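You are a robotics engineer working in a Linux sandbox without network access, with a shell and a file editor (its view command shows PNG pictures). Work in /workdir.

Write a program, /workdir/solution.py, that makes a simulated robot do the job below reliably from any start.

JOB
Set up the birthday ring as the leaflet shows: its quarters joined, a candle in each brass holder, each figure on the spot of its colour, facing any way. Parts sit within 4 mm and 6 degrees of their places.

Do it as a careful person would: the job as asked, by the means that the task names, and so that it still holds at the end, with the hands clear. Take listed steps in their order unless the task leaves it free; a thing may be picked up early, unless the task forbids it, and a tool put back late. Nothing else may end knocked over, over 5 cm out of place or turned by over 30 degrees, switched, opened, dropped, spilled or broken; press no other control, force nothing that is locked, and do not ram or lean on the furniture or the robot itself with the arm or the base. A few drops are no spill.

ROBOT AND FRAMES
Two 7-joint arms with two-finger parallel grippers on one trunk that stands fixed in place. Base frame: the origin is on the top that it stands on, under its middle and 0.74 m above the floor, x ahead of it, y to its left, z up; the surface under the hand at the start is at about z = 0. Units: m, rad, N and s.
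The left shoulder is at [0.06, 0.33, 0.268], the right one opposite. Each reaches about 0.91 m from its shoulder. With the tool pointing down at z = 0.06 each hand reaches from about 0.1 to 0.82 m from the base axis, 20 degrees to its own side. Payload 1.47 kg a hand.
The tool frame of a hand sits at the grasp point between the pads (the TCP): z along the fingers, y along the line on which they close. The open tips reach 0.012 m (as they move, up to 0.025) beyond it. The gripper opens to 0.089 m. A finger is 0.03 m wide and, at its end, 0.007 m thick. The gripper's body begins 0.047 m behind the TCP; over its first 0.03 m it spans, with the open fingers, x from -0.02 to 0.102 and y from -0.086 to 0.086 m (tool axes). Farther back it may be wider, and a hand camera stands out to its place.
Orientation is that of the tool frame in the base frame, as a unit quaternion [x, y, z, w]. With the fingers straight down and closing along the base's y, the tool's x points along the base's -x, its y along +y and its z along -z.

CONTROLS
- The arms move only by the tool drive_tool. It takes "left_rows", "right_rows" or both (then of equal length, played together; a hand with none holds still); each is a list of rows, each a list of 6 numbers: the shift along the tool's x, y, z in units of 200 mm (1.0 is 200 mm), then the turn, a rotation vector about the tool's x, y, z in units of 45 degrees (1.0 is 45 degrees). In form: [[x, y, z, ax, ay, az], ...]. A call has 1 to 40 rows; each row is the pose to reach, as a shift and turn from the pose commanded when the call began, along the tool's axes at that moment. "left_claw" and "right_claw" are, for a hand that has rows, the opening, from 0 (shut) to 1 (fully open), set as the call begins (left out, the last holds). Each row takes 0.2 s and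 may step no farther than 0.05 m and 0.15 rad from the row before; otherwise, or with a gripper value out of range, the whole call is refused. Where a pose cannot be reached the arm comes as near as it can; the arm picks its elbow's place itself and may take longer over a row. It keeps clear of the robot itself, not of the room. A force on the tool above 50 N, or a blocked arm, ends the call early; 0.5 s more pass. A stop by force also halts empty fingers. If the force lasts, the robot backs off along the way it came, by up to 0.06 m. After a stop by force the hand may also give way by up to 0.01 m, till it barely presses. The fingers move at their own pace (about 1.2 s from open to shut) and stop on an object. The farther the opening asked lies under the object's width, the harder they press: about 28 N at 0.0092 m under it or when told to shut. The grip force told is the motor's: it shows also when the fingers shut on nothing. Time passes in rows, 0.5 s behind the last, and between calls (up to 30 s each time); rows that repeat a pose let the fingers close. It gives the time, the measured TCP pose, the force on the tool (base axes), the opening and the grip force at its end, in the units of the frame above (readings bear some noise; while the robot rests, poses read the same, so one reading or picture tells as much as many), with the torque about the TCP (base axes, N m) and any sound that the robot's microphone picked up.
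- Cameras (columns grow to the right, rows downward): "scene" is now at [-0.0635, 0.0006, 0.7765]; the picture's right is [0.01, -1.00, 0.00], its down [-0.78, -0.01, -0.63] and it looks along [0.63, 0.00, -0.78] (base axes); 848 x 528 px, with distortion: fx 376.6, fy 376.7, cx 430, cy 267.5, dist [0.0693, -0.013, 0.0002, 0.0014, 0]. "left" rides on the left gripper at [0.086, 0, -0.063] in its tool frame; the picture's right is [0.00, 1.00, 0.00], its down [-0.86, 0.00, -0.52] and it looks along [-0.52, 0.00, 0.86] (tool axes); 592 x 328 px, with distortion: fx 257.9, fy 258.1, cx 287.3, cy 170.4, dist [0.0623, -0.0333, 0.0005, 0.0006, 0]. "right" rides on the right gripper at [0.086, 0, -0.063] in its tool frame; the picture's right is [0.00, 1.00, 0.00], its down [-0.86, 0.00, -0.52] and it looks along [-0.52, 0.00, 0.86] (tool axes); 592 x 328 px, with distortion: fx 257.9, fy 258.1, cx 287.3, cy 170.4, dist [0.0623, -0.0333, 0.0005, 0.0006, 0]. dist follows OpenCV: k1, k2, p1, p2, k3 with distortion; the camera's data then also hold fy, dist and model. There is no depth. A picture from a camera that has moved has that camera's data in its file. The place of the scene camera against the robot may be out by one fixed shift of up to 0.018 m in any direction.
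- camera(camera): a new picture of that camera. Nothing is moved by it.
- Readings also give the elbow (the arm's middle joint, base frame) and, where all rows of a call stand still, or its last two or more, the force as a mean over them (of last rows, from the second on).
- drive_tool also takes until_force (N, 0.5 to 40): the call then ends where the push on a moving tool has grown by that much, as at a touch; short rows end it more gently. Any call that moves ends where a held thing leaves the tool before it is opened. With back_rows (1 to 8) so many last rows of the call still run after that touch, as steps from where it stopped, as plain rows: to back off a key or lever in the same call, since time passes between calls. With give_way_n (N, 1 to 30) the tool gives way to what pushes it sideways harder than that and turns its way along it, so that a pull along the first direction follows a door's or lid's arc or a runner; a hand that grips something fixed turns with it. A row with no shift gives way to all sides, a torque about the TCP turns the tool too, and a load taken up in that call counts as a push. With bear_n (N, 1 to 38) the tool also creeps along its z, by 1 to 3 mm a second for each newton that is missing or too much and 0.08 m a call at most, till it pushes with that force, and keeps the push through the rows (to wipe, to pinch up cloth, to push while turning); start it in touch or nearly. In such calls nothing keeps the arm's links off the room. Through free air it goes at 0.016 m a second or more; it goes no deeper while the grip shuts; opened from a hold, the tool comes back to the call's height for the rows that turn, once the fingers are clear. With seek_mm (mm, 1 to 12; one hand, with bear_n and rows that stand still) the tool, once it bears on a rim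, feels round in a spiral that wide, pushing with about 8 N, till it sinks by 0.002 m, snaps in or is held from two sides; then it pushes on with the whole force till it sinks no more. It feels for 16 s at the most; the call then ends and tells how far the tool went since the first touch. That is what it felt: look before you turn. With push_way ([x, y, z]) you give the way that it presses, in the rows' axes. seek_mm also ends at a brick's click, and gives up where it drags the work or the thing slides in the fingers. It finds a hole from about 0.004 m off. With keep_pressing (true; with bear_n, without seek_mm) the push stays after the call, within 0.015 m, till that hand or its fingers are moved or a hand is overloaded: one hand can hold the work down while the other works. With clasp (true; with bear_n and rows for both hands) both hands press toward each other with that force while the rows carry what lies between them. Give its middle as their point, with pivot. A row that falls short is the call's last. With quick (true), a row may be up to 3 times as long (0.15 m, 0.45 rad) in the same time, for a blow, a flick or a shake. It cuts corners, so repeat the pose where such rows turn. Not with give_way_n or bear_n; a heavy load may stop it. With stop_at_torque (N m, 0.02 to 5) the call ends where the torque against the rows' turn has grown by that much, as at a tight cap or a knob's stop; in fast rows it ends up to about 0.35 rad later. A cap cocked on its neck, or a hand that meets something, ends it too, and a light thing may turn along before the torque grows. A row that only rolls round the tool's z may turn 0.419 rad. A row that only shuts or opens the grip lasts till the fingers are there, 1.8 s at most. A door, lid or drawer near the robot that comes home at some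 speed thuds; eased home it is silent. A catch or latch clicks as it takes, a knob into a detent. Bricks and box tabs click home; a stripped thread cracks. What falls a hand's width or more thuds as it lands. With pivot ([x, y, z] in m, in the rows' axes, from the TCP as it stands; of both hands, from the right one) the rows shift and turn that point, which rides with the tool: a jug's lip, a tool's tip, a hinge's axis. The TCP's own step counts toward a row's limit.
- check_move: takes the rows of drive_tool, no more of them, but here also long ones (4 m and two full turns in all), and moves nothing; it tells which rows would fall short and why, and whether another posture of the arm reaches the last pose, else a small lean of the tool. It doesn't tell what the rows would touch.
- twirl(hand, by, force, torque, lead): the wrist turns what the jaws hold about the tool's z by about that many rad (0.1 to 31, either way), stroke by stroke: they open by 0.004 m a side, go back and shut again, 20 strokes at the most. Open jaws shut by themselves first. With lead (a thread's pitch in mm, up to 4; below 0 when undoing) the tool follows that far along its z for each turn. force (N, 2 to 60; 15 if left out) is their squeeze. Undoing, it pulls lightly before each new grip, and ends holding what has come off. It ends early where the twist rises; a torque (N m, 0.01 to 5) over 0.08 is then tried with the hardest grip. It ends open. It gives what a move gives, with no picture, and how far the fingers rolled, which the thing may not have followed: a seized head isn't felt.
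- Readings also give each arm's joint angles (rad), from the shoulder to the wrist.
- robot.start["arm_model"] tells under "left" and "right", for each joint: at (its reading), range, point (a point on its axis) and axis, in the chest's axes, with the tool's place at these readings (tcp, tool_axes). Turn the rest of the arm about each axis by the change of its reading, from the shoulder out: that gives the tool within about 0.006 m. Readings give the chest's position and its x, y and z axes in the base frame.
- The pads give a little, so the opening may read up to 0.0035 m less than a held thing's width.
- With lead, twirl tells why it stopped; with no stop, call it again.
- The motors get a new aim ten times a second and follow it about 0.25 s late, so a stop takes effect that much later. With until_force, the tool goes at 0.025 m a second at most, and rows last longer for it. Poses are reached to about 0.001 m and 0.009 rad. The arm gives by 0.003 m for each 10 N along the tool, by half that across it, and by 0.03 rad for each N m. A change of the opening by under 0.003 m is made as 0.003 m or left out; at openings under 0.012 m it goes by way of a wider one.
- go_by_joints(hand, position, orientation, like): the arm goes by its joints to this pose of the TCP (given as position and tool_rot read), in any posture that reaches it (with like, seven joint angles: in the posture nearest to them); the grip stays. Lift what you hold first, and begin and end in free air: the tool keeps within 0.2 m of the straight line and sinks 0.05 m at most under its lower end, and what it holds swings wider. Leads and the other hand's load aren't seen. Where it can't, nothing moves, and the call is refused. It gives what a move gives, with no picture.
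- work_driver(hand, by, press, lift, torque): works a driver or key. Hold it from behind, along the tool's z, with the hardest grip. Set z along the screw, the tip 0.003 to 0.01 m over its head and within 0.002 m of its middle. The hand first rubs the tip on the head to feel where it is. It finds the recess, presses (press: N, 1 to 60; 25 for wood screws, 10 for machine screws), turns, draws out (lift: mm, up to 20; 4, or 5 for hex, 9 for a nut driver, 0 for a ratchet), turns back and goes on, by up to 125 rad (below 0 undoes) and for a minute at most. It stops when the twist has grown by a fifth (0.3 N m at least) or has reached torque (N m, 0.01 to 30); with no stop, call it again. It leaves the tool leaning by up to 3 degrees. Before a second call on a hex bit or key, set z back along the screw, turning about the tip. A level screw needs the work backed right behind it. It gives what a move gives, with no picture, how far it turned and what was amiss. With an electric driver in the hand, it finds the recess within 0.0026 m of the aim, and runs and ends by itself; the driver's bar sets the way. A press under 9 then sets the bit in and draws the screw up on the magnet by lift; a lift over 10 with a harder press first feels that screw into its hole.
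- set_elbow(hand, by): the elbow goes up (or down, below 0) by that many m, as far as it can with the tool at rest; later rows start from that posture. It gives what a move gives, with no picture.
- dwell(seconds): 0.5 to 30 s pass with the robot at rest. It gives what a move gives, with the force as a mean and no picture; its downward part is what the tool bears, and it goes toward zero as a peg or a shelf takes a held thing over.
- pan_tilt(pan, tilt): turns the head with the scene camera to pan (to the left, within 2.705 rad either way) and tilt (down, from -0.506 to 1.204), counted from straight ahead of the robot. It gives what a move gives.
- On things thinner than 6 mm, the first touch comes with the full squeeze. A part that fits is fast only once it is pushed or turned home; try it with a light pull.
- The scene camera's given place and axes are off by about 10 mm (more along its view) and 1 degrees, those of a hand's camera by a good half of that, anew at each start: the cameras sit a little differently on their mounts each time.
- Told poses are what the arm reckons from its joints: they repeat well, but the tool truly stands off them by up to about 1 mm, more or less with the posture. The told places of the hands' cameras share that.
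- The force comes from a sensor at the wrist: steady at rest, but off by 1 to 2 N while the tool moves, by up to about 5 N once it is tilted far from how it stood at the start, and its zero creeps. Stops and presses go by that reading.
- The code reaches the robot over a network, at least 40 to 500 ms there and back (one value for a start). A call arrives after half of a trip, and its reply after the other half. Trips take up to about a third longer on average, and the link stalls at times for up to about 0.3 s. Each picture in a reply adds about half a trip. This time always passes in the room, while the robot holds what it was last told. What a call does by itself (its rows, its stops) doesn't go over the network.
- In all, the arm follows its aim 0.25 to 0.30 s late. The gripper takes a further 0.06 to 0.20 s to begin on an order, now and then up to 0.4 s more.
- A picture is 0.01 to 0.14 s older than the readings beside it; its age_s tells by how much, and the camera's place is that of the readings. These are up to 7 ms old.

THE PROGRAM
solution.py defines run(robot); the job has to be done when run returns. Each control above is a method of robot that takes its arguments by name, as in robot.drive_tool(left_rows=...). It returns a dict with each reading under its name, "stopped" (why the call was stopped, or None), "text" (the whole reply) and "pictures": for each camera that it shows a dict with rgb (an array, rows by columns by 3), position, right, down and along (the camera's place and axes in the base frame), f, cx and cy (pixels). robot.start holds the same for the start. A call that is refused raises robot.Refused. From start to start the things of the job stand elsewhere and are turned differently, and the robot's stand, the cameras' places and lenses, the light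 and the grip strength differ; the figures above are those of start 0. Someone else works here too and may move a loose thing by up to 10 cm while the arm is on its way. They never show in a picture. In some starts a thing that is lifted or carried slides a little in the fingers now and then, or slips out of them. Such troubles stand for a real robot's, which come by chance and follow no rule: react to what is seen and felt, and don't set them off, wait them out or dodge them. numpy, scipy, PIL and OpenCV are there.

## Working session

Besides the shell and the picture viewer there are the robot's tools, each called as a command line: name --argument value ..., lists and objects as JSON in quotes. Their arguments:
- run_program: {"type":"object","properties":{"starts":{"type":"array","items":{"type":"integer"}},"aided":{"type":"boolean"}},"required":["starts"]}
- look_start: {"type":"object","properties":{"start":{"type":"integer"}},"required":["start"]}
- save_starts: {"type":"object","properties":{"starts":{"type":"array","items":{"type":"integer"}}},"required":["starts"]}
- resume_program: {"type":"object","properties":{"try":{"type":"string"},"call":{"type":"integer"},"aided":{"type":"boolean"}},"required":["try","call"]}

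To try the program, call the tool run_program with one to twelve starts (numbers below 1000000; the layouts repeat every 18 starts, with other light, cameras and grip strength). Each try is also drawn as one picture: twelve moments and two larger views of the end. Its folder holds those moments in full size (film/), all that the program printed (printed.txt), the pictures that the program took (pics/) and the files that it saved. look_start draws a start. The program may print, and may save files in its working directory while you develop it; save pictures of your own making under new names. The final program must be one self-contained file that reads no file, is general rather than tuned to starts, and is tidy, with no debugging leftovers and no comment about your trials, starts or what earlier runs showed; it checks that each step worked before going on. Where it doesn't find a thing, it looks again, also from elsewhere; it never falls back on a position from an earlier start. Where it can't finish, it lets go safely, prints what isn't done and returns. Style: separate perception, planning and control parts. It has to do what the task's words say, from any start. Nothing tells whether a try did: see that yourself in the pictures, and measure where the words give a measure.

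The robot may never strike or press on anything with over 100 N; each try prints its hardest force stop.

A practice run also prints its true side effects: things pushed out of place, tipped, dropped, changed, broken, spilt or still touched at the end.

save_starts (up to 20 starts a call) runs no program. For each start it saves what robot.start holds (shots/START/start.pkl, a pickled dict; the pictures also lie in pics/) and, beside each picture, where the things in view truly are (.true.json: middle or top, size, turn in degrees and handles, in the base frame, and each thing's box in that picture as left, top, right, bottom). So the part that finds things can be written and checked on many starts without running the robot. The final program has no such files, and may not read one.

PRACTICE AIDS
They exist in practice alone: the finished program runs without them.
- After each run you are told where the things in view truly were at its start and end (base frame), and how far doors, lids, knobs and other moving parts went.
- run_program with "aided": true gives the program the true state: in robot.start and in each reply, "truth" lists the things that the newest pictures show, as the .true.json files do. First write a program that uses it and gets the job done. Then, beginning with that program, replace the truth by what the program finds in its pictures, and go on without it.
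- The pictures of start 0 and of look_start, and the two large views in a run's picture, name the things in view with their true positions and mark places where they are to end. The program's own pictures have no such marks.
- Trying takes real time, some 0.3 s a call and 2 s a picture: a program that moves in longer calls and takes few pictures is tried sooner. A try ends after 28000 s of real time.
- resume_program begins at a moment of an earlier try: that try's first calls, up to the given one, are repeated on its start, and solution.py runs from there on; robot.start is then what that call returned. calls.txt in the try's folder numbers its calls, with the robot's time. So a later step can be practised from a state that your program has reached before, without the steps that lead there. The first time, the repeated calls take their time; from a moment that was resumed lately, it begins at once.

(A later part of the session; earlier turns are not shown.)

```bash
cd /workdir && cat src/f_scene.py src/g_grasp.py src/h_space.py
```

```text
# =============================================================================
# Perception: the scene
# =============================================================================

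# The colour by which each kind is looked for; large and unmistakable things come first.
KEY_COLOURS = {"leaflet": "white", "blue": "blue", "red": "red", "green": "green", "yellow": "yellow",
               "peg board": "board", "quarter board": "board", "house": "purple", "heart": "pink",
               "tree": "green", "boat": "blue", "four": "red", "lighthouse": "red", "fish": "orange",
               "star": "yellow", "candle": "wax", "holder": "brass"}
WORK_AREA = np.array([[0.2, -0.46, 0.005], [0.8, 0.47, 0.085]])
FOUND = 0.55


def best_views(views, point, count):
    """The nearest views that show a point, from directions as different as can be had."""
    views = [view for view in views if view.shows(point)]
    rays = np.array([view.T[:3, 3] - point for view in views]).reshape(-1, 3)
    worth, chosen = 1 / np.linalg.norm(rays, axis=1), []
    while len(chosen) < min(count, len(views)):
        chosen.append(worth.argmax())
        worth *= np.minimum(1, np.linalg.norm(unit(rays) - unit(rays[chosen[-1]]), axis=1) / 0.5)
        worth[chosen] = -1
    return [views[index] for index in chosen]


class Scene:
    """Where the furniture and the parts are, as far as the pictures have shown."""

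    def __init__(self):
        self.furniture = {name: Part(name) for name in FURNITURE}
        self.parts = [Part(kind) for kind in (*QUARTERS, *FIGURES, *["holder"] * 4, *["candle"] * 4)]

    def of_kind(self, kind):
        return [part for part in self.parts if part.kind == kind]

    def things(self, without=()):
        """All that is known to stand on the table or beside it."""
        return [thing for thing in (*self.furniture.values(), *self.parts)
                if thing.T is not None and thing not in without and thing.kind != "table"]

    def lost(self):
        return [thing for thing in (*self.furniture.values(), *self.parts) if thing.T is None]

    def known(self, without=()):
        return [(thing.shape, thing.T) for thing in self.things(without)]

    def find_table(self, views):
        """The table from its green top, and with it the counter that stands beside it."""
        search = Search(views, (0.3, -0.6, 0), (0.95, 0.6, 0))
        green = search.voxels[search.voxel_scores("table") > 0.5]
        corner = np.percentile(green, 99.5, axis=0)
        T = fit_pose(views, shape_of("table"), pose(corner), (0.02, 0.02, 1e-5, 1e-5, 1e-5, 0.03),
                     pose(corner), self.known([self.furniture["counter"]]), (14, 8, 4, 2))
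        self.furniture["table"].T = self.furniture["counter"].T = T

    def holes(self):
        """The floors of all holes that can take a peg or a candle."""
        things = [self.furniture["peg board"], *self.parts]
        return np.concatenate([apply(thing.T, HOLES[thing.kind]) for thing in things
                               if thing.T is not None and thing.kind in HOLES] + [np.empty((0, 3))])

    def seated(self, T):
        """Whether a part with this pose stands in a hole."""
        return tilt_of(T) < 20 * DEG and (np.linalg.norm(self.holes() - T[:3, 3], axis=1) < 5 * MM).any()

    def rests(self, thing, T):
        """Whether a pose neither floats nor sinks into what lies beneath it."""
        if thing.kind in (*FURNITURE, *QUARTERS) or self.seated(T):
            return True
        points = apply(T, thing.shape.probes)
        gaps = [shape.distance(apply(inverse(where), points)) for shape, where in self.known([thing])]
        return abs(min([points[:, 2].min(), *gaps])) < 3.5 * MM

    def riders(self, part):
        """The parts that stand in a part's holes."""
        holes = apply(part.T, HOLES.get(part.kind, np.empty((0, 3))))
        return [other for other in self.parts
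                if other.T is not None and (np.linalg.norm(holes - other.T[:3, 3], axis=1) < 5 * MM).any()]

    def shift(self, part, T):
        """Gives a part a new pose; its riders go along."""
        for rider in self.riders(part):
            self.shift(rider, T @ inverse(part.T) @ rider.T)
        part.T = T

    def check(self, views, held=None):
        """Forgets the parts that the views should show but don't; returns them."""
        gone = []
        for part in self.parts:
            if part.T is not None and part is not held:
                near = [view for view in views if np.linalg.norm(view.T[:3, 3] - part.middle) < 0.34]
                share, area = colour_match(near, part.shape, part.T, self.known([part]))
                if area > 0.35 and share < 0.42:
                    gone.append(part)
        for part in gone:
            part.forget()
        return gone

    def refit(self, part, views):
        """Corrects a resting part's pose if the views show it, or forgets it if they belie it."""
        others, T = self.known([part]), part.T
        if colour_match(views, part.shape, T, others)[1] < 0.2:
            return
        loose = len(views) > 1
        sigma = [3 * MM, 3 * MM, (2 if loose else 0.5) * MM, *[(5 if loose else 2) * DEG] * 2, 10 * DEG]
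        if part.kind in QUARTERS:
            sigma[2:] = 1.5 * MM, 1.5 * DEG, 1.5 * DEG, 2 * DEG
            if tilt_of(T) < 1.2 * DEG and not loose:
                T = turned(T, swing(T[:3, 2], UP), part.middle)
                sigma[3:5] = 0.2 * DEG, 0.2 * DEG
        T = fit_pose(views, part.shape, T, sigma, None, others, (7, 4, 2.5, 1.5))
        if agreement(views, part.shape, T, others) > 0.45:
            self.shift(part, T)
        else:
            part.forget()

    def find(self, views, things, area=WORK_AREA):
        """Searches the views for these things, the plain cases first; the rest is left without a pose."""
        search = Search(views, *area, self.known())
        for effort, enough in ((1, 0.72), (2, 0.62), (3, FOUND)):
            for thing in sorted(things, key=lambda thing: list(KEY_COLOURS).index(thing.kind)):
                if thing.T is None:
                    score, T = self._best_candidate(search, thing, effort)
                    thing.score = score
                    if score > enough - 0.1 * (thing.kind in FURNITURE):
                        thing.T = T
                        search.explain(thing.shape, T)

    def _best_candidate(self, search, thing, effort):
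        shape, flat = thing.shape, np.eye(3)
        if thing.kind in FURNITURE:
            attitudes, levels, freedom = [flat], [0], (3, 3, 0, 0, 0, 3)
            sigma, reaches = (0.02, 0.02, 1e-5, 1e-5, 1e-5, 0.1), (20, 12, 6, 3, 1.5)
        elif thing.kind in QUARTERS:
            attitudes = [flat, rot_x(np.pi)] if effort > 2 else [flat]
            levels, freedom = [0, 0.009], (1.5, 1.5, 0.3 * effort, 0.3 * effort, 0.3 * effort, 1.5)
            sigma, reaches = (0.01, 0.01, 0.005, 0.1, 0.1, 0.1), (12, 7, 4, 2.5, 1.5)
        else:
            tilts = {"holder": (83, 180), "candle": (90,)}.get(thing.kind, (95, -95))
            attitudes = [flat] + [rot_x(tilt * DEG) for tilt in tilts]
            wobble = 1.2 if effort > 2 else 0.12
            levels, freedom = [0, 0.006, 0.009, 0.02], (1, 1, 0.4 * effort, wobble, wobble, 1.5)
            sigma, reaches = (0.004, 0.004, 0.004, 0.1, 0.1, 0.2), (6, 4, 2.5, 1.5)
        best, others = (0, None), self.known()
        for T in search.candidates(shape, KEY_COLOURS[thing.kind], attitudes, levels, freedom, effort):
            views = best_views(search.views, T[:3, 3] if thing.kind in FURNITURE else apply(T, shape.middle), 6)
            T = fit_pose(views, shape, T, sigma, None, others, reaches)
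            score = agreement(views, shape, T, others) * (1 if self.rests(thing, T) else 0.75)
            if score > best[0]:
                best = score, T
        return best


# =============================================================================
# Planning: grasps
# =============================================================================

FINGER_PLAY = 5 * MM


@dataclass(eq=False)
class Grasp:
    """The tool's pose in a part's frame, the width between the pads and how poor a hold it is."""
    T: np.ndarray
    width: float
    cost: float = 0

    @property
    def opening(self):
        return self.width + 2 * FINGER_PLAY

    @property
    def hand(self):
        return hand_shape(round(self.opening / MM))


def pinches_of(kind):
    """Ways to pinch a part: the point, the line of closing, the greatest width and a cost."""
    x, y, _ = np.eye(3)
    if kind in QUARTERS:
        return [(polar(RING_MIDDLE, degrees * DEG) + 10 * MM * UP, polar(1, degrees * DEG), 0.053,
                 abs(degrees) / 15) for degrees in (0, -10, 10, -20, 20)]
    if kind == "holder":
        return [(22.5 * MM * UP, y, 0.023, 0)]
    if kind == "candle":
        return [(height * MM * UP, y, 0.014, cost) for height, cost in ((55, 0), (72, 0.5), (38, 0.5))]
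    corners = shape_of(kind).corners
    widest = corners[np.abs(corners[:, 0]) > np.abs(corners[:, 0]).max() - 0.7 * MM, 2].mean()
    return [(44 * MM * UP, y, FIGURE_THICKNESS + 2 * MM, 0), (max(widest, 27 * MM) * UP, x, 0.05, 1.5)]


@lru_cache(maxsize=None)
def grasps_of(kind):
    """All grasps of a kind of part, and their poses as one array."""
    shape, grasps = shape_of(kind), []
    pitches = range(-30, 31, 10) if kind in QUARTERS else range(-150, 151, 10)
    depths = {6: 0, 3.5: 0.6} if kind in (*QUARTERS, "holder") else {13: 0, 7: 0.3, 3.5: 0.8}
    for (point, line, most, cost), pitch, depth, aside in itertools.product(
            pinches_of(kind), pitches, depths, (0, -10, 10)):
        ahead = rotation(line * pitch * DEG) @ -UP
        axes = np.c_[np.cross(line, ahead), line, ahead]
        local = (shape.edge_points - point) @ axes + np.array([aside, 0, -depth]) * MM
        between = local[(np.abs(local[:, 0]) < PAD_HALF_WIDTH) & (np.abs(local[:, 2] + 0.0195) < 0.0195), 1]
        if len(between) == 0 or np.ptp(between) > most or (aside and kind in QUARTERS):
            continue
        width, middle = np.ptp(between), (between.min() + between.max()) / 2
        origin = point + axes @ (-aside * MM, middle, depth * MM - fingertip_reach(width))
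        for flip in (0, np.pi) if shape.sidedness else (0,):
            grasp = Grasp(pose(origin, axes @ rot_z(flip)), width, cost + depths[depth] + 0.06 * abs(aside))
            if grasp.hand.distance(apply(inverse(grasp.T), shape.probes)) > 2 * MM:
                grasps += [Grasp(pose(axes=rot_z(spin * DEG)) @ grasp.T, width, grasp.cost)
                           for spin in range(0, 1 if shape.sidedness else 360, 15)]
    return grasps, np.array([grasp.T for grasp in grasps])


def levelled(part):
    """The part's pose, spun about its axis so that the pads of a lying part are equally high."""
    if part.upright:
        return part.T
    spin = np.arctan2(part.T[2, 1], part.T[2, 0])
    if part.shape.sidedness:
        spin = wrap(2 * spin + np.pi) / 2
        spin *= abs(spin) < 10 * DEG
    return part.T @ pose(axes=rot_z(spin))


def lean_costs(tools):
    """What it costs to hold the tool in each of these poses; infinite where it leans too far."""
    lean = np.arccos(np.clip(-tools[:, 2, 2], -1, 1)) / (30 * DEG)
    return np.where((lean < 2.2) & (np.abs(tools[:, 2, 1]) < 0.35), 0.4 * lean + 0.4 * lean ** 2, np.inf)


# =============================================================================
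# Planning: free space
# =============================================================================

LEAST_GAP = 1.5 * MM
LINK_RADIUS = 0.058
BLOCKER_COST = 8


class Surroundings:
    """Distances from a moving shape to the things of a scene."""

    def __init__(self, scene, without=()):
        self.table = scene.furniture["table"]
        things = scene.things(without)
        self.fixed = [(thing, inverse(thing.T)) for thing in things if thing.kind in FURNITURE]
        self.parts = [thing for thing in things if thing.kind not in FURNITURE]
        self.points = [apply(part.T, part.shape.probes) for part in self.parts]
        self.middles = np.array([part.middle for part in self.parts]).reshape(-1, 3)
        self.radii = np.array([part.shape.radius for part in self.parts])

    def measure(self, shape, T, gaps, far=0.02, only_loose=False):
        """Lowers each thing's entry in gaps to its distance from the shape."""
        local, found = inverse(T), {}
        near = shape.solid_distances(apply(local, self.middles)).min(1) < self.radii + far
        for index in np.flatnonzero(near):
            if not (only_loose and self.parts[index].placed):
                found[self.parts[index]] = shape.distance(apply(local, self.points[index]), far)
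        if not only_loose:
            points = apply(T, shape.probes)
            found[self.table] = points[:, 2].min()
            for thing, own in self.fixed:
                found[thing] = thing.shape.distance(apply(own, points), far)
        for thing, gap in found.items():
            gaps[thing] = min(gap, gaps.get(thing, far))
        return gaps

    def measure_links(self, points, gaps):
        for thing, own in self.fixed:
            gap = thing.shape.distance(apply(own, points), 0.1) - LINK_RADIUS - 0.01
            gaps[thing] = min(gap, gaps.get(thing, gap))
        return gaps


def crowding(gaps, wish):
    """The cost of coming nearer to things than wished, and the loose parts that would be hit."""
    cost, blockers = 0, []
    for thing, gap in gaps.items():
        if gap >= LEAST_GAP:
            cost += (0.3 if thing.kind == "table" else 2) * max(0, 1 - gap / wish) ** 2
        elif thing.kind in FURNITURE or thing.placed:
            return np.inf, []
        else:
            cost += BLOCKER_COST * (1.5 if thing.kind == "candle" else 1)
            blockers.append(thing)
    return cost, blockers


@dataclass
class Access:
    """Tool poses from where a part is taken or released out into the open, and their cost."""
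    way: list
    cost: float
    blockers: list


def find_access(around, kinematics, tool, grasp, shape, budget=np.inf):
    """The cheapest way into a tool pose and out again, with the part or without; None if too dear."""
    def measure(T, gaps, lifted):
        around.measure(grasp.hand, T, gaps)
        if lifted:
            near = around.measure(shape, T @ inverse(grasp.T), {})
            gaps.update({thing: min(gap + 3 * MM, gaps.get(thing, 1)) for thing, gap in near.items()})
        return crowding(gaps, 8 * MM)[0] < budget

    first, gaps = [shifted(tool, rise * UP) for rise in (0, 0.012, 0.024)], {}
    if not measure(tool, gaps, False):
        return None
    joints = kinematics.posture(tool)
    if joints is None:
        return None
    around.measure_links(kinematics.links(joints), gaps)
    if not (measure(first[1], gaps, False) and measure(first[2], gaps, True)):
        return None
    home = polar(-0.3, kinematics.heading(tool[:3, 3]))
    best = None
    for extra, direction in ((0, UP), (0.1, unit(UP - tool[:3, 2])), (0.2, unit(UP + home)), (0.2, -tool[:3, 2])):
        if best and best.cost <= crowding(gaps, 8 * MM)[0] + extra:
            break
        way, along = first + [shifted(first[-1], direction * 0.018 * k) for k in (1, 2, 3, 4)], dict(gaps)
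        top = kinematics.solve(way[-1], joints)
        if top is not None and kinematics.at_ease(top, 0.2) and all(measure(T, along, True) for T in way[3:]):
            cost, blockers = crowding(around.measure_links(kinematics.links(top), along), 8 * MM)
            if cost + extra < (best.cost if best else budget):
                best = Access(way, cost + extra, blockers)
    return best


def find_route(around, kinematics, joints, start, end, carried):
    """Tool poses from start to end that keep clear of the scene; None if there are none.

    carried lists the shapes that move along, each with its pose in the tool frame.
    """
    def at_height(T, height):
        return shifted(T, max(0, height - T[2, 3]) * UP)

    def follow(corners):
        poses, gaps, bent = [], {}, joints
        for first, last in zip([start] + corners, corners + [end]):
            for T in kinematics.line(first, last, bent):
                bent = kinematics.solve(T, bent)
                if bent is None or not (kinematics.at_ease(bent, 0.1) or len(poses) < 4):
                    return np.inf, None
                around.measure_links(kinematics.links(bent), gaps)
                for shape, local in carried:
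                    around.measure(shape, T @ local, gaps)
                poses.append(T)
        cost, blockers = crowding(gaps, 18 * MM)
        return np.inf if blockers else cost, poses

    middle = (start[:3, 3] + end[:3, 3]) / 2
    hub = np.r_[0.54, np.clip(middle[1], -0.25, 0.22), 0.22]
    detours = [[at_height(start, height), at_height(end, height)] for height in (0, 0.15, 0.18, 0.21, 0.25)]
    for roll in (0, -90, 90):
        turning = pose(hub, tool_axes(kinematics.heading(hub) + roll * DEG))
        detours += [[at_height(start, 0.18), turning, at_height(end, 0.18)],
                    [pose(hub, start[:3, :3]), turning, pose(hub, end[:3, :3])]]
    best = np.inf, None
    for index, corners in enumerate(detours):
        if best[0] <= 0.15 * (index + 1):
            break
        cost, poses = follow(corners)
        best = min(best, (cost + 0.15 * index, poses), key=lambda pair: pair[0])
    return best[1]


def find_viewpoints(around, kinematics, view, point, count):
    """Tool poses from which a camera, of which a view is given, sees a point from several sides."""
    heading, found = kinematics.heading(point), []
    for roll in np.arange(-140, 141, 20) * DEG:
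        for height, back in ((0.15, 0), (0.19, 0), (0.16, 0.05), (0.2, 0.09), (0.2, -0.07), (0.26, 0.15)):
            T = pose(np.r_[point[:2], height] - polar(back, heading), tool_axes(heading + roll))
            joints = kinematics.posture(T) if view.would_frame(T, point) else None
            if joints is not None:
                gaps = around.measure_links(kinematics.links(joints), around.measure(hand_shape(89), T, {}))
                if min(gaps.values()) > 0.015:
                    found.append(T)
                    break
    picks = np.unique((np.arange(count) + 0.5) * len(found) // count) if found else []
    return [found[int(index)] for index in picks]


class Floor:
    """A map of the level places on the table and on the quarters' board, and of the room round them."""
    CELL = 4 * MM

    def __init__(self, scene, without=()):
        self.corner = WORK_AREA[0, :2] - 0.02
        size = np.int32((WORK_AREA[1, :2] + 0.02 - self.corner) / self.CELL)
        self.level = np.full(size, -1, np.float32)
        levels = {"table": 0, "quarter board": 9 * MM}
        for thing in sorted([scene.furniture["table"], *scene.things(without)],
                            key=lambda thing: levels.get(thing.kind, 1)):
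            for corners in thing.shape.solid_corners:
                cells = (apply(thing.T, corners)[:, 1::-1] - self.corner[::-1]) / self.CELL
                cv2.fillConvexPoly(self.level, cv2.convexHull(np.int32(cells)), levels.get(thing.kind, -1))
        self.level[[0, -1]] = self.level[:, [0, -1]] = -1
        self.room = sum(ndimage.distance_transform_edt(self.level == np.float32(level))
                        for level in levels.values()) * self.CELL

    def cells(self, points):
        index = np.clip(np.int32((points[..., :2] - self.corner) / self.CELL), 0, np.array(self.level.shape) - 1)
        return index[..., 0], index[..., 1]

    def spots(self, shape, attitude, yaws):
        """Resting poses of a shape all over the level places, and the room round each."""
        places = np.argwhere(self.room[::5, ::5] > 0.02) * 5 * self.CELL + self.corner
        turns = np.array([rot_z(yaw) @ attitude for yaw in yaws])
        outline = shape.probes[::1 + len(shape.probes) // 60] - shape.middle
        room = self.room[self.cells(places[:, None, None] + (outline @ turns.transpose(0, 2, 1))[..., :2])]
        poses = np.tile(np.eye(4), (len(places), len(turns), 1, 1))
        poses[..., :3, :3] = turns
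        poses[..., :2, 3] = places[:, None] - (turns @ shape.middle)[:, :2]
        poses[..., 2, 3] = self.level[self.cells(places)][:, None] - (shape.corners @ attitude[2]).min()
        return poses.reshape(-1, 4, 4), room.min(2).ravel()
```

```bash
cd /workdir && cat src/i_plan.py replay.py dv.py
```

```text
# =============================================================================
# Planning: where the parts go and how they get there
# =============================================================================

SPINS = np.array([pose(axes=rot_z(degrees * DEG)) for degrees in range(0, 360, 15)])
REGRASP_COST = 2.5


@dataclass(eq=False)
class Seat:
    """A place for a part: its pose, in its hosts' frames if it has any, and how deep it sinks in."""
    fits: list
    depth: float = 0
    final: bool = False
    cost: float = 0

    @property
    def hosts(self):
        return [host for host, _ in self.fits if host]

    @property
    def T(self):
        poses = [host.T @ local if host else local for host, local in self.fits]
        if len(poses) == 1:
            return pose(poses[0][:3, 3], rot_z(yaw_of(poses[0]))) if self.final else poses[0]
        own, wanted = self._joints(poses)
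        axes = rot_z(np.arctan2(*np.subtract(*wanted)[1::-1]) - np.arctan2(*np.subtract(*own)[1::-1]))
        return pose(wanted.mean(0) - axes @ own.mean(0), axes)

    def _joints(self, poses):
        """A quarter's joints with its hosts: in its own frame, and where the hosts want them."""
        own = np.array([polar(RING_MIDDLE, -yaw_of(local) / 2) for _, local in self.fits])
        return own, np.array([apply(T, joint) for T, joint in zip(poses, own)])

    def misfit(self, part):
        """How far a part is off this seat: sideways, upwards and by its turn."""
        own, wanted = np.zeros((1, 3)), self.T[None, :3, 3]
        turn = tilt_of(part.T)
        if part.kind in QUARTERS:
            if self.hosts:
                own, wanted = self._joints([host.T @ local for host, local in self.fits])
            turn = max(turn, abs(wrap(yaw_of(part.T) - yaw_of(self.T))))
        off = apply(part.T, own) - wanted
        return np.linalg.norm(off[:, :2], axis=1).max(), off[:, 2].max(), turn


def seats_for(scene, part, site):
    """The places in the ring that are ready to take a part."""
    placed = [other for other in scene.parts if other.placed and other is not part]
    if part.kind in QUARTERS:
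        turns = [(host, wrap(QUARTERS[part.kind][0] - QUARTERS[host.kind][0]))
                 for host in placed if host.kind in QUARTERS]
        fits = [(host, pose(axes=rot_z(turn))) for host, turn in turns if abs(turn) < 2]
        if fits:
            return [Seat(fits, RING_HEIGHT, True)]
        return [Seat([(None, site)], 0, True)] if part.kind == "blue" else []
    if part.kind == "candle":
        seats = [Seat([(host, pose(HOLES["holder"][0]))], HOLDER_HEIGHT - CANDLE_SEAT, True)
                 for host in placed if host.kind == "holder"]
    else:
        seats = [Seat([(host, pose(hole))], PEG_LENGTH, True) for host in placed if host.kind in QUARTERS
                 for hole, spot in zip(HOLES[host.kind], (*QUARTERS[host.kind][1:], None))
                 if spot == FIGURES.get(part.kind)]
    return [seat for seat in seats if not any(
        other.kind == part.kind and np.linalg.norm(other.T[:3, 3] - seat.T[:3, 3]) < 0.02 for other in placed)]


@dataclass
class Move:
    """A planned pick and place."""
    part: Part
    arm: "Arm"
    grasp: Grasp
    pick: Access
    seat: Seat
    release: Access
    cost: float

    @property
    def blockers(self):
        return self.pick.blockers + self.release.blockers


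class Planner:
    """Chooses the ring's site and, for each part, the arm, the grasp and the next place."""

    def __init__(self, scene, arms):
        self.scene, self.arms, self.site = scene, arms, None

    def choose_site(self):
        """Sets the ring's pose: clear of the furniture, in reach of both arms, with little to move."""
        scene = self.scene
        floor = Floor(scene, scene.parts)
        cells = np.argwhere((floor.room > RING_OUTER - 0.02) & (floor.level == 0))
        places = np.c_[(cells + 0.5) * floor.CELL + floor.corner, np.zeros(len(cells))]
        rim = np.array([polar(RING_OUTER, degrees * DEG) + 5 * MM * UP for degrees in range(0, 360, 5)])
        costs = np.zeros(len(places))
        for name, wish in (("peg board", 0.02), ("quarter board", 0.015), ("leaflet", 0.05)):
            thing = scene.furniture[name]
            if thing.T is not None:
                gaps = np.array([thing.shape.distance(apply(inverse(thing.T), rim + place), wish) for place in places])
                costs += 3 * (1 - gaps / wish) ** 2 + 30 * (gaps < 2 * MM)
        for arm in self.arms:
            reach = np.linalg.norm((places - arm.kinematics.shoulder)[:, :2], axis=1) + RING_MIDDLE
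            costs += (np.maximum(reach - 0.64, 0) / 0.04) ** 2
        chosen = []
        for index in np.argsort(costs):
            if len(chosen) < 10 and all(np.linalg.norm(places[index] - places[k]) > 0.011 for k in chosen):
                chosen.append(index)
        sites = [(costs[index] + self._site_cost(shifted(spin, places[index])), shifted(spin, places[index]))
                 for index in chosen for spin in SPINS]
        self.site = min(sites, key=lambda pair: pair[0])[1] if sites else None

    def adopt_site(self, blue):
        """Takes the blue quarter's pose as the site if it lies there or is joined; returns whether it did."""
        own = pose(blue.T[:3, 3] * (1, 1, 0), rot_z(yaw_of(blue.T)))
        shift, turn = difference(self.site, blue.T, blue.middle)
        joined = any(part.T is not None and difference(own @ pose(axes=rot_z(QUARTERS[part.kind][0])),
                                                       part.T, part.middle)[0] < 8 * MM
                     for part in self.scene.parts if part.kind in ("red", "green"))
        if joined or (shift < 6 * MM and turn < 3 * DEG):
            self.site = own
        return self.site is own

    def _site_cost(self, site):
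        cost, gone, in_way = 0, [], set()
        for kind, (turn, *_) in QUARTERS.items():
            gone += self.scene.of_kind(kind)
            around, T = Surroundings(self.scene, gone), site @ pose(axes=rot_z(turn))
            grasp = min(grasps_of(kind)[0], key=lambda grasp: grasp.cost + grasp.T[2, 2])
            gaps = around.measure(shape_of(kind), T, {}, only_loose=True)
            around.measure(hand_shape(round(grasp.opening / MM), True), T @ grasp.T, gaps)
            in_way |= {thing for thing, gap in gaps.items() if gap < 3 * MM and thing.kind not in FURNITURE}
            cost += min(3, crowding({thing: gap for thing, gap in gaps.items() if thing not in in_way}, 8 * MM)[0])
        return cost + sum(3 if thing.kind in QUARTERS else 1.5 * thing.upright for thing in in_way)

    def best_move(self, part, seats, budget=np.inf):
        """The cheapest way to take a part to one of the seats in one grasp; None if there is none."""
        around, (grasps, local) = Surroundings(self.scene, [part]), grasps_of(part.kind)
        tools, best = levelled(part) @ local, None
        if not seats:
            return None
        at_end = lean_costs(seats[0].T @ local)
        base = np.array([grasp.cost for grasp in grasps]) + lean_costs(tools)
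        base[tools[:, 2, 3] + 0.023 * tools[:, 2, 2] - 0.0135 * np.abs(tools[:, 2, 0]) < 1 * MM] = np.inf
        costs = np.array([base + arm_costs(arm, tools) for arm in self.arms])
        floor, crowded = min(seat.cost for seat in seats), {}
        for flat in np.argsort(costs + at_end, axis=None):
            which, index = np.unravel_index(flat, costs.shape)
            arm, grasp, spent = self.arms[which], grasps[index], costs[which, index]
            limit = best.cost - 0.6 if best else budget
            if not spent + at_end[index] + floor < limit:
                break
            left = limit - spent
            pick = find_access(around, arm.kinematics, tools[index], grasp, part.shape, left - at_end[index] - floor)
            found = pick and self.best_release(around, arm, part, grasp, seats, left - pick.cost, crowded)
            if found:
                seat, release, cost = found
                best = Move(part, arm, grasp, pick, seat, release, spent + pick.cost + cost)
        return best

    def best_release(self, around, arm, part, grasp, seats, budget=np.inf, crowded=None):
        """The cheapest seat for a held part: the seat, the way to it and their cost; or None."""
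        crowded = {} if crowded is None else crowded
        spins = SPINS if part.kind not in QUARTERS and tilt_of(seats[0].T) < 0.1 else SPINS[:1]
        tools = np.concatenate([seat.T @ spins @ grasp.T for seat in seats])
        costs = np.repeat([seat.cost for seat in seats], len(spins)) + lean_costs(tools) + arm_costs(arm, tools)
        best = None
        for index in np.argsort(costs)[:400]:
            seat = seats[index // len(spins)]
            left = (best[2] - 0.3 if best else budget) - costs[index]
            if not left > 0:
                break
            if seat not in crowded:
                crowded[seat] = crowding(around.measure(part.shape, seat.T, {}, only_loose=True), 4 * MM)
            extra, blockers = crowded[seat]
            release = find_access(around, arm.kinematics, tools[index], grasp, part.shape, left - extra)
            if release:
                release.blockers += blockers
                extra += hiding_cost(around, tools[index], seat)
                if release.cost + extra < left:
                    best = seat, release, costs[index] + release.cost + extra
        return best

    def resting_seats(self, part, attitude, yaws, keep_off=(), count=16):
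        """Roomy level spots for a part in an attitude, off the ring's site and off the given points."""
        poses, room = Floor(self.scene, [part]).spots(part.shape, attitude, yaws)
        middles = poses[:, :3, :3] @ part.shape.middle + poses[:, :3, 3]
        standing = tilt_of(pose(axes=attitude)) < 0.1
        wish = 0.025 if part.kind in QUARTERS else 0.05 if standing else 0.07
        costs = 2 * np.maximum(0, 1 - room / wish) ** 2 + np.where(room < 8 * MM, np.inf, 0)
        costs += np.linalg.norm(middles - part.middle, axis=1) + np.maximum(0.38 - middles[:, 0], 0) * 25
        left_reach, right_reach = (np.linalg.norm((middles - arm.kinematics.shoulder)[:, :2], axis=1)
                                   for arm in self.arms)
        costs += (np.maximum(np.minimum(left_reach, right_reach) - 0.62, 0) / 0.06) ** 2
        if standing:
            outline = part.shape.probes[::1 + len(part.shape.probes) // 60]
            points = (outline @ poses[:, :3, :3].transpose(0, 2, 1) + poses[:, None, :3, 3])[..., :2]
            for point, radius, weight in [(self.site[:3, 3], RING_OUTER + 0.02, 4), *keep_off]:
                costs += weight * (np.linalg.norm(points - point[:2], axis=2).min(1) < radius)
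        chosen = []
        for index in np.argsort(costs)[:3000]:
            apart = np.linalg.norm(middles[chosen] - middles[index], axis=1) > 0.05
            if np.isfinite(costs[index]) and len(chosen) < count and (
                    apart | (np.abs(poses[chosen, :3, :3] - poses[index, :3, :3]).max((1, 2)) > 0.3)).all():
                chosen.append(index)
        return [Seat([(None, poses[index])], cost=costs[index]) for index in chosen]

    def set_aside(self, part, keep_off=()):
        """The next move on a part's way to stand upright at a free spot, or None."""
        if part.kind in QUARTERS:
            yaws = yaw_of(part.T) + np.arange(12) * 30 * DEG
            return self.best_move(part, self.resting_seats(part, np.eye(3), yaws, keep_off, 30))
        best = self.best_move(part, self.resting_seats(part, np.eye(3), [0], keep_off), 12 + 20 * part.upright)
        if part.upright or (best and best.cost < 8):
            return best
        return self.turn_first(part, keep_off, best.cost if best else np.inf) or best

    def turn_first(self, part, keep_off, budget):
        """A move that lays a part down where and how it can best be stood up next."""
        attitude, origin, scored = lying_attitude(part), part.T, []
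        for yaw in np.arange(8) * 45 * DEG:
            for seat in self.resting_seats(part, attitude, [yaw], count=4):
                part.T = seat.T
                after = self.best_move(part, self.resting_seats(part, np.eye(3), [0], keep_off),
                                       min([12] + [other.cost + 0.5 for other in scored]))
                part.T = origin
                if after:
                    scored.append(Seat(seat.fits, cost=after.cost + seat.cost / 3))
        return self.best_move(part, scored, budget + 1)

    def way_into(self, arm, tool):
        """A free way for an arm and its load into a tool pose, or None."""
        access = find_access(Surroundings(self.scene, [arm.load]), arm.kinematics, tool, arm.grasp, arm.load.shape)
        return access.way if access and not access.blockers else None

    def plan_rest(self, arm):
        """A free spot for what an arm holds, standing or else lying, and the way to it; or None."""
        part = arm.load
        part.T = arm.aim @ inverse(arm.grasp.T)
        around, yaws = Surroundings(self.scene, [part]), np.arange(8) * 45 * DEG
        attitudes = [(np.eye(3), yaws if part.kind in QUARTERS else [0])]
        for attitude, turns in attitudes + [(lying_attitude(part), yaws)] * (part.kind not in QUARTERS):
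            seats = self.resting_seats(part, attitude, turns, count=30)
            found = seats and self.best_release(around, arm, part, arm.grasp, seats, BLOCKER_COST + 2)
            if found and not found[1].blockers:
                return found[:2]
        return None

    def next_move(self, part):
        """The next move on a part's way into the ring: there at once, or to a better place first."""
        seats = seats_for(self.scene, part, self.site)
        if not seats:
            return None
        direct = self.best_move(part, seats)
        if direct and (direct.cost < 6 or part.upright):
            return direct
        aside = self.set_aside(part)
        return direct if direct and not (aside and aside.cost + REGRASP_COST < direct.cost) else aside


def lying_attitude(part):
    """How a part lies on a level place, with that side up which is the upper one now."""
    if part.shape.sidedness:
        return rot_x(np.copysign(95 * DEG, part.T[2, 1]))
    return rot_y(-90 * DEG) @ rot_z(-np.arctan2(part.T[2, 1], part.T[2, 0]))


def arm_costs(arm, tools):
    """Small costs for rolling the wrist far and for changing arms; infinite where it can't reach."""
    away = tools[:, :3, 3] - arm.kinematics.shoulder
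    wrist = np.linalg.norm(away - 0.25 * tools[:, :3, 2], axis=1)
    azimuth = np.arctan2(tools[:, 0, 1], -tools[:, 1, 1])
    roll = np.abs(wrap(azimuth - np.arctan2(away[:, 1], away[:, 0])))
    return np.where(wrist < 0.73, 0.12 * roll + 0.4 * arm.parked + np.maximum(wrist - 0.66, 0) * 15, np.inf)


def hiding_cost(around, tool, seat):
    """A cost if another part would stand between the hand's camera and the mouth of a seat."""
    mouth = seat.T[:3, 3] + seat.depth * UP
    sight = np.linspace(mouth, apply(shifted(tool, 0.03 * UP), CAMERA_PLACE), 30)[3:]
    return 0.7 * any(part.kind not in QUARTERS and part not in seat.hosts
                     and part.shape.distance(apply(inverse(part.T), sight)) < 4 * MM for part in around.parts)
"""python replay.py RUN : feeds a run's recorded replies to the present solution.py"""
import sys,pickle,numpy as np
class Done(BaseException): pass
class Replay:
    replay=True
    class Refused(Exception): pass
    def __init__(s,run,upto=10**6): s.log=pickle.load(open(f'/workdir/runs/{run}/rec.pkl','rb')); s.start=s.log[0][2]; s.i=0; s.upto=upto
    def __getattr__(s,name):
        def call(**kw):
            s.i+=1
            if s.i>=min(len(s.log),s.upto) or s.log[s.i][0]!=name: print('replay ends at',s.i); raise Done
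            if isinstance(s.log[s.i][2],str): raise s.Refused(s.log[s.i][2])
            return s.log[s.i][2]
        return call
def replay(run,upto=10**6,quiet=False,file='/workdir/solution.py'):
    import types,io,contextlib
    m=types.ModuleType('sol'); sys.modules['sol']=m; exec(compile(open(file).read(),file,'exec'),m.__dict__)
    init=m.Job.__init__
    def keep(job,robot): init(job,robot); m.JOB=job
    m.Job.__init__=keep
    with contextlib.redirect_stdout(io.StringIO() if quiet else sys.stdout):
        try: m.run(Replay(run,upto))
        except Done: pass
    return m
if __name__=='__main__': replay(sys.argv[1],*map(int,sys.argv[2:]))
"""development helpers"""
import pickle, glob, json, time, sys
from core import *
import core
from mont import mont
np.set_printoptions(precision=4,suppress=True,linewidth=200)
def toolpose(r,h): return pose(r[h+'_position'],Rotation.from_quat(r[h+'_tool_rot']).as_matrix())
def views_of(log,cams=None):
    cams=cams or {'left':Camera(),'right':Camera()}
    return [View(p,cams[h],toolpose(r,h),r[h+'_finger_gap']) for h,r,p in log],cams
def bgr(v): return np.clip(v.rgb[:,:,::-1],0,255).astype(np.uint8).copy()
def overlay(v,items,s=2,occl=True,crop=None):
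    im=cv2.resize(bgr(v),None,fx=s,fy=s,interpolation=cv2.INTER_CUBIC)
    for k,(sh,T) in enumerate(items):
        o=visible_outline(v,sh,T,[it for j,it in enumerate(items) if j!=k] if occl else [])
        if len(o.points):
            for u in v.project(apply(T,o.points))[0]:
                cv2.circle(im,tuple(((u+.5)*s*16-8).astype(int)),10,(255,255,0),-1,cv2.LINE_AA,4)
    if crop is not None:
        u=((v.project(crop[0])[0]+.5)*s).astype(int); r=crop[1]
        im=cv2.getRectSubPix(im,(2*r,2*r),(float(u[0]),float(u[1])))
    return im
def labels(v,items):
    H,W=v.valid.shape
    uu,vv=np.meshgrid(np.arange(W),np.arange(H))
    d=np.stack([(uu-v.centre[0])/v.focal[0],(vv-v.centre[1])/v.focal[1],np.ones((H,W))],-1)@v.T[:3,:3].T
    dep=np.full((H,W),np.inf); lab=np.full((H,W),-1); own=np.full((H,W),-1)
    for k,(sh,T) in enumerate([*items,v.fingers]):
        m=v.cover(sh,T,1)
        if not m.any(): continue
        dd=d[m]@T[:3,:3]; o=apply(inverse(T),v.T[:3,3])
        z,ma=map(np.concatenate,zip(*[sh.cast(o,dd[i:i+8000]) for i in range(0,len(dd),8000)]))
        b=z<dep[m]; idx=tuple(a[b] for a in np.nonzero(m)); dep[idx]=z[b]; lab[idx]=ma[b]; own[idx]=k
    return lab,own,d
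def gmm(X,k,it=25,seed=0):
    from scipy.cluster.vq import kmeans2
    rng=np.random.default_rng(seed); X=X[rng.permutation(len(X))[:30000]].astype(float)
    l=kmeans2(X*[1,1,.4],k,minit='++',seed=seed)[1] if k>1 else np.zeros(len(X),int)
    R=np.eye(k)[l]; U=np.ones_like(R)
    for _ in range(it):
        out=[];P=[];Us=[]
        for j in range(k):
            w=R[:,j]*U[:,j]; m=w@X/w.sum(); C=((X-m).T*w)@(X-m)/R[:,j].sum()+np.diag([.018,.018,.06])**2
            Lc=np.linalg.cholesky(C); d=(((X-m)@np.linalg.inv(Lc).T)**2).sum(1)
            P.append(R[:,j].mean()*(1+d/10)**-6.5/np.prod(np.diag(Lc))); Us.append(13/(10+d)); out.append((m,Lc,R[:,j].mean()))
        P=np.array(P).T; R=P/P.sum(1,keepdims=True); U=np.array(Us).T
    return out
def write_colours(S,K):
    lines=[]
    for name in MATERIALS:
        if name not in S: continue
        X=np.concatenate(S[name])
        for m,Lc,w in gmm(X,K.get(name,1)):
            print(name,len(X),round(w,2),m)
            if w>0.04: lines.append(f'    ("{name}", {tuple(int(round(a*1000)) for a in m)}, {tuple(int(round(a*1000)) for a in Lc[np.tril_indices(3)])}),')
    open('/workdir/src/c_colours.py','w').write('''
# =============================================================================
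# Perception: colours and views
# =============================================================================

# The materials' colours as clusters of colour_features, in thousandths: the
# mean, and the lower triangle of the covariance's Cholesky root.
COLOURS = (
'''+'\n'.join(lines)+'\n)\n')
def load(run): return pickle.load(open(f'/workdir/runs/{run}/rec.pkl','rb'))
def calls(run,lo=0,hi=10000,side=None):
    for i,(n,kw,r) in enumerate(load(run)):
        if not lo<=i<hi or n in('start','camera'): continue
        if isinstance(r,str): print(i,n,'REFUSED',r); continue
        h='left' if 'left_rows' in kw or kw.get('hand')=='left' else 'right'
        if side and h!=side: continue
        T=toolpose(r,h); az,le=azimuth_and_lean(T); t=r['text']; extra=[l for l in t.split('\n') if not l.split(':')[0].startswith(('time','left','right','chest','head'))]
        print(i,f"{r['time_s']:.0f}s",h[0],len(kw.get(h+'_rows',[])),T[:3,3],round(az/DEG),(le[:2]/DEG).round(),np.round(r[h+'_joint angles'],2),r[h+'_finger_gap'],r[h+'_ft_force'],{k:(round(v,3) if isinstance(v,float) else v) for k,v in kw.items() if 'rows' not in k} or '',' '.join(extra))
def rec_views(run):
    cams={'left':Camera(),'right':Camera()}; V=[]; last=None
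    for i,(n,kw,r) in enumerate(load(run)):
        if isinstance(r,str): continue
        if n=='camera':
            h=kw['camera']
            if h!='scene': v=View(r['pictures'][h],cams[h],toolpose(last,h),last[h+'_finger_gap']); v.side=h; v.index=i; V.append(v)
        else: last=r
    return V,cams
RUNS={s:(f'007_start{s}' if s<9 and s!=7 else f'008_start{s}') for s in range(18)}
NAMES={'blue ring':'blue','green ring':'green','yellow ring':'yellow','red ring':'red','holder':'holder','beeswax':'candle','four':'four','boat':'boat','fish':'fish','lighthouse':'lighthouse','star':'star','heart':'heart','tree':'tree','house':'house'}
def truth(s):
    out={}
    for f in glob.glob(f'/workdir/shots/{s}/pics/*.true.json'):
        for t in json.load(open(f))['things']:
            k=[v for n,v in NAMES.items() if n in t['name']]
            if k: out[(k[0],tuple(t['centre']))]=t
    return [(k[0],t) for k,t in out.items()]
def centre(kind,T):
    return apply(T,np.array([0.097,0,0.01]) if kind in QUARTERS else np.array([0,0,shape_of(kind).middle[2]]))
def cal_views(s):
    V,cams=rec_views(RUNS[s]); C=pickle.load(open('/workdir/cals.pkl','rb'))
    for h in cams: cams[h].correction=C[s,h][0]; cams[h].offset=C[s,h][2]
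    return V
def ortho(V,z,x0,x1,y0,y1,res,how='median'):
    xs=np.arange(x1,x0,-res); ys=np.arange(y1,y0,-res); X,Y=np.meshgrid(xs,ys,indexing='ij'); P=np.stack([X,Y,np.full(X.shape,z)],-1); A=[]
    for v in V:
        uv=v.project(P)[0].astype(np.float32); im=cv2.remap(v.rgb,uv[...,0],uv[...,1],cv2.INTER_LINEAR)
        ok=(v.valid&~v.cover(*v.fingers,4))[v.pixels(P)]; im[~ok]=np.nan; A.append(im)
    import warnings; warnings.simplefilter('ignore')
    return np.nan_to_num(np.nanmedian(np.array(A),0))[:,:,::-1].clip(0,255).astype(np.uint8).copy()
BGR={'red':(40,40,200),'green':(40,140,40),'blue':(200,90,40),'yellow':(30,200,230),'orange':(30,130,240),'pink':(170,130,240),'purple':(170,70,130),'white':(245,245,245),'brass':(40,130,160),'wax':(60,180,220),'brown':(40,70,110),'wood':(120,160,200),'board':(170,205,225),'table':(150,185,150),'floor':(90,90,90),'black':(30,30,30),'hole':(60,60,60)}
def topview(items,res=0.0016,box_=(0.2,0.8,-0.46,0.5),label=''):
    x0,x1,y0,y1=box_; im=np.full((int((x1-x0)/res),int((y1-y0)/res),3),110,np.uint8); sol=[]
    for sh,T in items:
        for c,m in zip(sh.solid_corners,sh.materials):
            p=apply(T,c); sol.append((p[:,2].max(),p,MATERIALS[m]))
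    for z,p,m in sorted(sol,key=lambda a:a[0]):
        uv=np.c_[(y1-p[:,1])/res,(x1-p[:,0])/res]; h=cv2.convexHull((uv*16).astype(np.int32))
        cv2.fillConvexPoly(im,h,BGR[m],cv2.LINE_AA,4)
    cv2.putText(im,label,(im.shape[1]//2,20),0,0.7,(0,0,0),2)
    return im
def gt_scene(s,name='gt'):
    L=pickle.load(open(f'/workdir/v/{name}{s}.pkl','rb')); sc=Scene()
    for p,row in zip([*sc.furniture.values(),*sc.parts],L):
        assert p.kind==row[0],(p.kind,row[0]); p.T=row[1]
    return sc
```

run_program --starts '[3]'

```text
start 3: the program ran to its end; ended at 3494 s after 1423 calls; force stops 0; side effects: none; picture: runs/009_start3/film.png
truly, at the start (base frame, m): blue ring quarter middle [0.487, 0.004, 0.01], turned -39.0 degrees; green ring quarter middle [0.716, -0.167, 0.019], turned -108.0 degrees; yellow ring quarter middle [0.455, -0.204, 0.019], turned 89.0 degrees; red ring quarter middle [0.56, -0.278, 0.019], turned 88.0 degrees; brass candle holder middle [0.658, 0.169, 0.021], turned 91.0 degrees; beeswax candle middle [0.436, 0.166, 0.05], turned 91.0 degrees; brass candle holder middle [0.657, 0.231, 0.021], turned 91.0 degrees; beeswax candle middle [0.435, 0.228, 0.05], turned 91.0 degrees; brass candle holder middle [0.712, 0.414, 0.015], turned -152.0 degrees; beeswax candle middle [0.434, 0.29, 0.05], turned 91.0 degrees; brass candle holder middle [0.712, 0.353, 0.015], turned -84.0 degrees; beeswax candle middle [0.433, 0.352, 0.05], turned 91.0 degrees; wooden number four middle [0.509, 0.229, 0.042], turned 91.0 degrees; wooden sailing boat middle [0.584, 0.168, 0.042], turned 91.0 degrees; wooden fish middle [0.507, 0.353, 0.032], turned 91.0 degrees; wooden lighthouse middle [0.582, 0.292, 0.044], turned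 91.0 degrees
truly, at the end (base frame, m): blue ring quarter middle [0.553, 0.087, 0.01], turned -31.0 degrees; green ring quarter middle [0.587, -0.047, 0.01], turned -122.0 degrees; yellow ring quarter middle [0.452, -0.08, 0.01], turned 149.0 degrees; red ring quarter middle [0.418, 0.054, 0.01], turned 58.0 degrees; brass candle holder middle [0.423, 0.051, 0.035], turned 81.0 degrees; beeswax candle middle [0.435, 0.166, 0.05], turned 91.0 degrees; brass candle holder middle [0.556, 0.093, 0.027], turned 158.0 degrees; beeswax candle middle [0.434, 0.228, 0.05], turned 91.0 degrees; brass candle holder middle [0.56, -0.22, 0.024], turned 129.0 degrees; beeswax candle middle [0.433, 0.29, 0.05], turned 91.0 degrees; brass candle holder middle [0.712, 0.3, 0.01], turned -144.0 degrees; beeswax candle middle [0.432, 0.351, 0.05], turned 91.0 degrees; wooden number four middle [0.5, -0.105, 0.043], turned -151.0 degrees; wooden sailing boat middle [0.555, 0.01, 0.017], turned -37.0 degrees; wooden fish middle [0.556, -0.093, 0.033], turned 133.0 degrees; wooden lighthouse middle [0.504, 0.112, 0.045], turned 150.0 degrees
.0 0.0 0.1) 0.95
[1234]     lower 1.9 of 14 seek F [-0.3 -0.3 -0.5] gap 0.0115 off (0.3 0.1)
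[1237]     refit red (-0.8 0.2 0.6)(0.0 0.1 0.2) 0.96
[1237]     refit heart (-0.5 -0.5 0.0)(0.0 -0.3 -1.3) 0.75
[1237]     misfit (0.6 0.0 0.3)
[1237] MOVE fish l c1.0 (g0.0 p0.0 r0.0) w12 [0.508 0.353 0.061] az-90 lean0 -> [ 0.555 -0.093  0.062] az-47 lean0 FINAL elbow 66 t=2796
[1240]     refit fish (-1.2 0.7 -0.5)(-0.0 1.4 0.7) 0.85
[1247]     held (-0.2 0.2 0.4)(0.4 -0.4 0.5) 0.60
[1247]     gone [('holder', array([0.552, 0.085, 0.038]))]
[1247]     refit green (0.7 -0.0 0.1)(-0.3 0.2 0.5) 0.95
[1249]     lower 10.6 of 14  F [-0.6  0.2  0. ] gap 0.0115 off (-1.4 0.1)
[1251]     held (1.4 0.1 0.9)(-0.0 -0.3 -0.4) 0.60
[1251]     refit green (-0.1 0.1 -0.2)(0.1 -0.0 0.1) 0.95
[1253]     lower 2.6 of 14  F [-0.3 -0.3 -0.1] gap 0.0115 off (0.2 -0.6)
[1256]     refit green (0.2 -0.4 0.9)(-0.1 0.0 -0.0) 0.94
[1256]     refit fish (0.7 -0.4 0.1)(1.8 1.2 -0.4) 0.79
[1256]     misfit (0.5 0.1 2.1)
[1264] FIND 4 views 2s holder:0.52
[1294] FIND 14 views 5s holder:0.52
[1302] FIND 4 views 2s holder:0.50
[1332] FIND 14 views 5s holder:0.53
[1344]     refit blue (0.2 -0.0 -0.1)(0.6 -0.2 -0.0) 0.90
[1344]     refit red (0.0 -0.2 -1.5)(-0.5 -0.7 -0.0) 0.93
[1344]     refit green (-0.2 0.7 -1.0)(0.3 0.0 -0.0) 0.91
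[1344]     refit yellow (0.3 0.1 0.5)(0.4 -0.3 0.0) 0.78
[1344]     refit star (0.8 0.4 1.2)(-0.3 1.0 0.6) 0.78
[1344]     refit boat (-0.2 -0.2 -0.6)(-18.9 13.0 -10.4) 0.82
[1344]     refit tree (-0.2 -0.1 -0.4)(-0.1 -0.0 0.8) 0.81
[1344]     refit lighthouse (-0.1 0.4 -0.2)(-1.5 -0.1 0.5) 0.70
[1344]     refit house (0.5 0.5 0.9)(0.3 -0.3 -0.0) 0.80
[1344]     refit four (0.3 0.4 0.9)(-1.4 1.3 -0.5) 0.76
[1344]     refit heart (0.4 0.4 0.8)(0.8 1.0 -0.4) 0.85
[1344]     refit fish (-0.5 0.1 0.6)(-2.1 -1.1 0.7) 0.85
[1344]     refit holder (1.3 0.0 -0.0)(0.2 -0.1 0.1) 0.87
[1344]     refit holder (0.0 0.1 -0.3)(0.2 0.1 4.1) 0.72
[1344]     refit holder (-0.1 0.2 0.3)(-1.0 -0.8 16.4) 0.83
[1344]     refit candle (-0.8 -0.2 -0.6)(-0.7 0.2 17.4) 0.82
[1344]     refit candle (-0.6 -0.3 -0.5)(-0.5 0.2 10.5) 0.84
[1344]     refit candle (-1.0 0.7 -0.0)(-0.1 -0.9 3.2) 0.83
[1344]     refit candle unseen
[1352] FIND 4 views 2s holder:0.49
[1383] FIND 14 views 5s holder:0.54
[1391] FIND 4 views 2s holder:0.48
[1421] FIND 14 views 5s holder:0.53
Not in place: boat, holder, holder, holder, holder, candle, candle, candle, candle.
1424 calls, 481 pictures, 4302s real, cpu 603s
```

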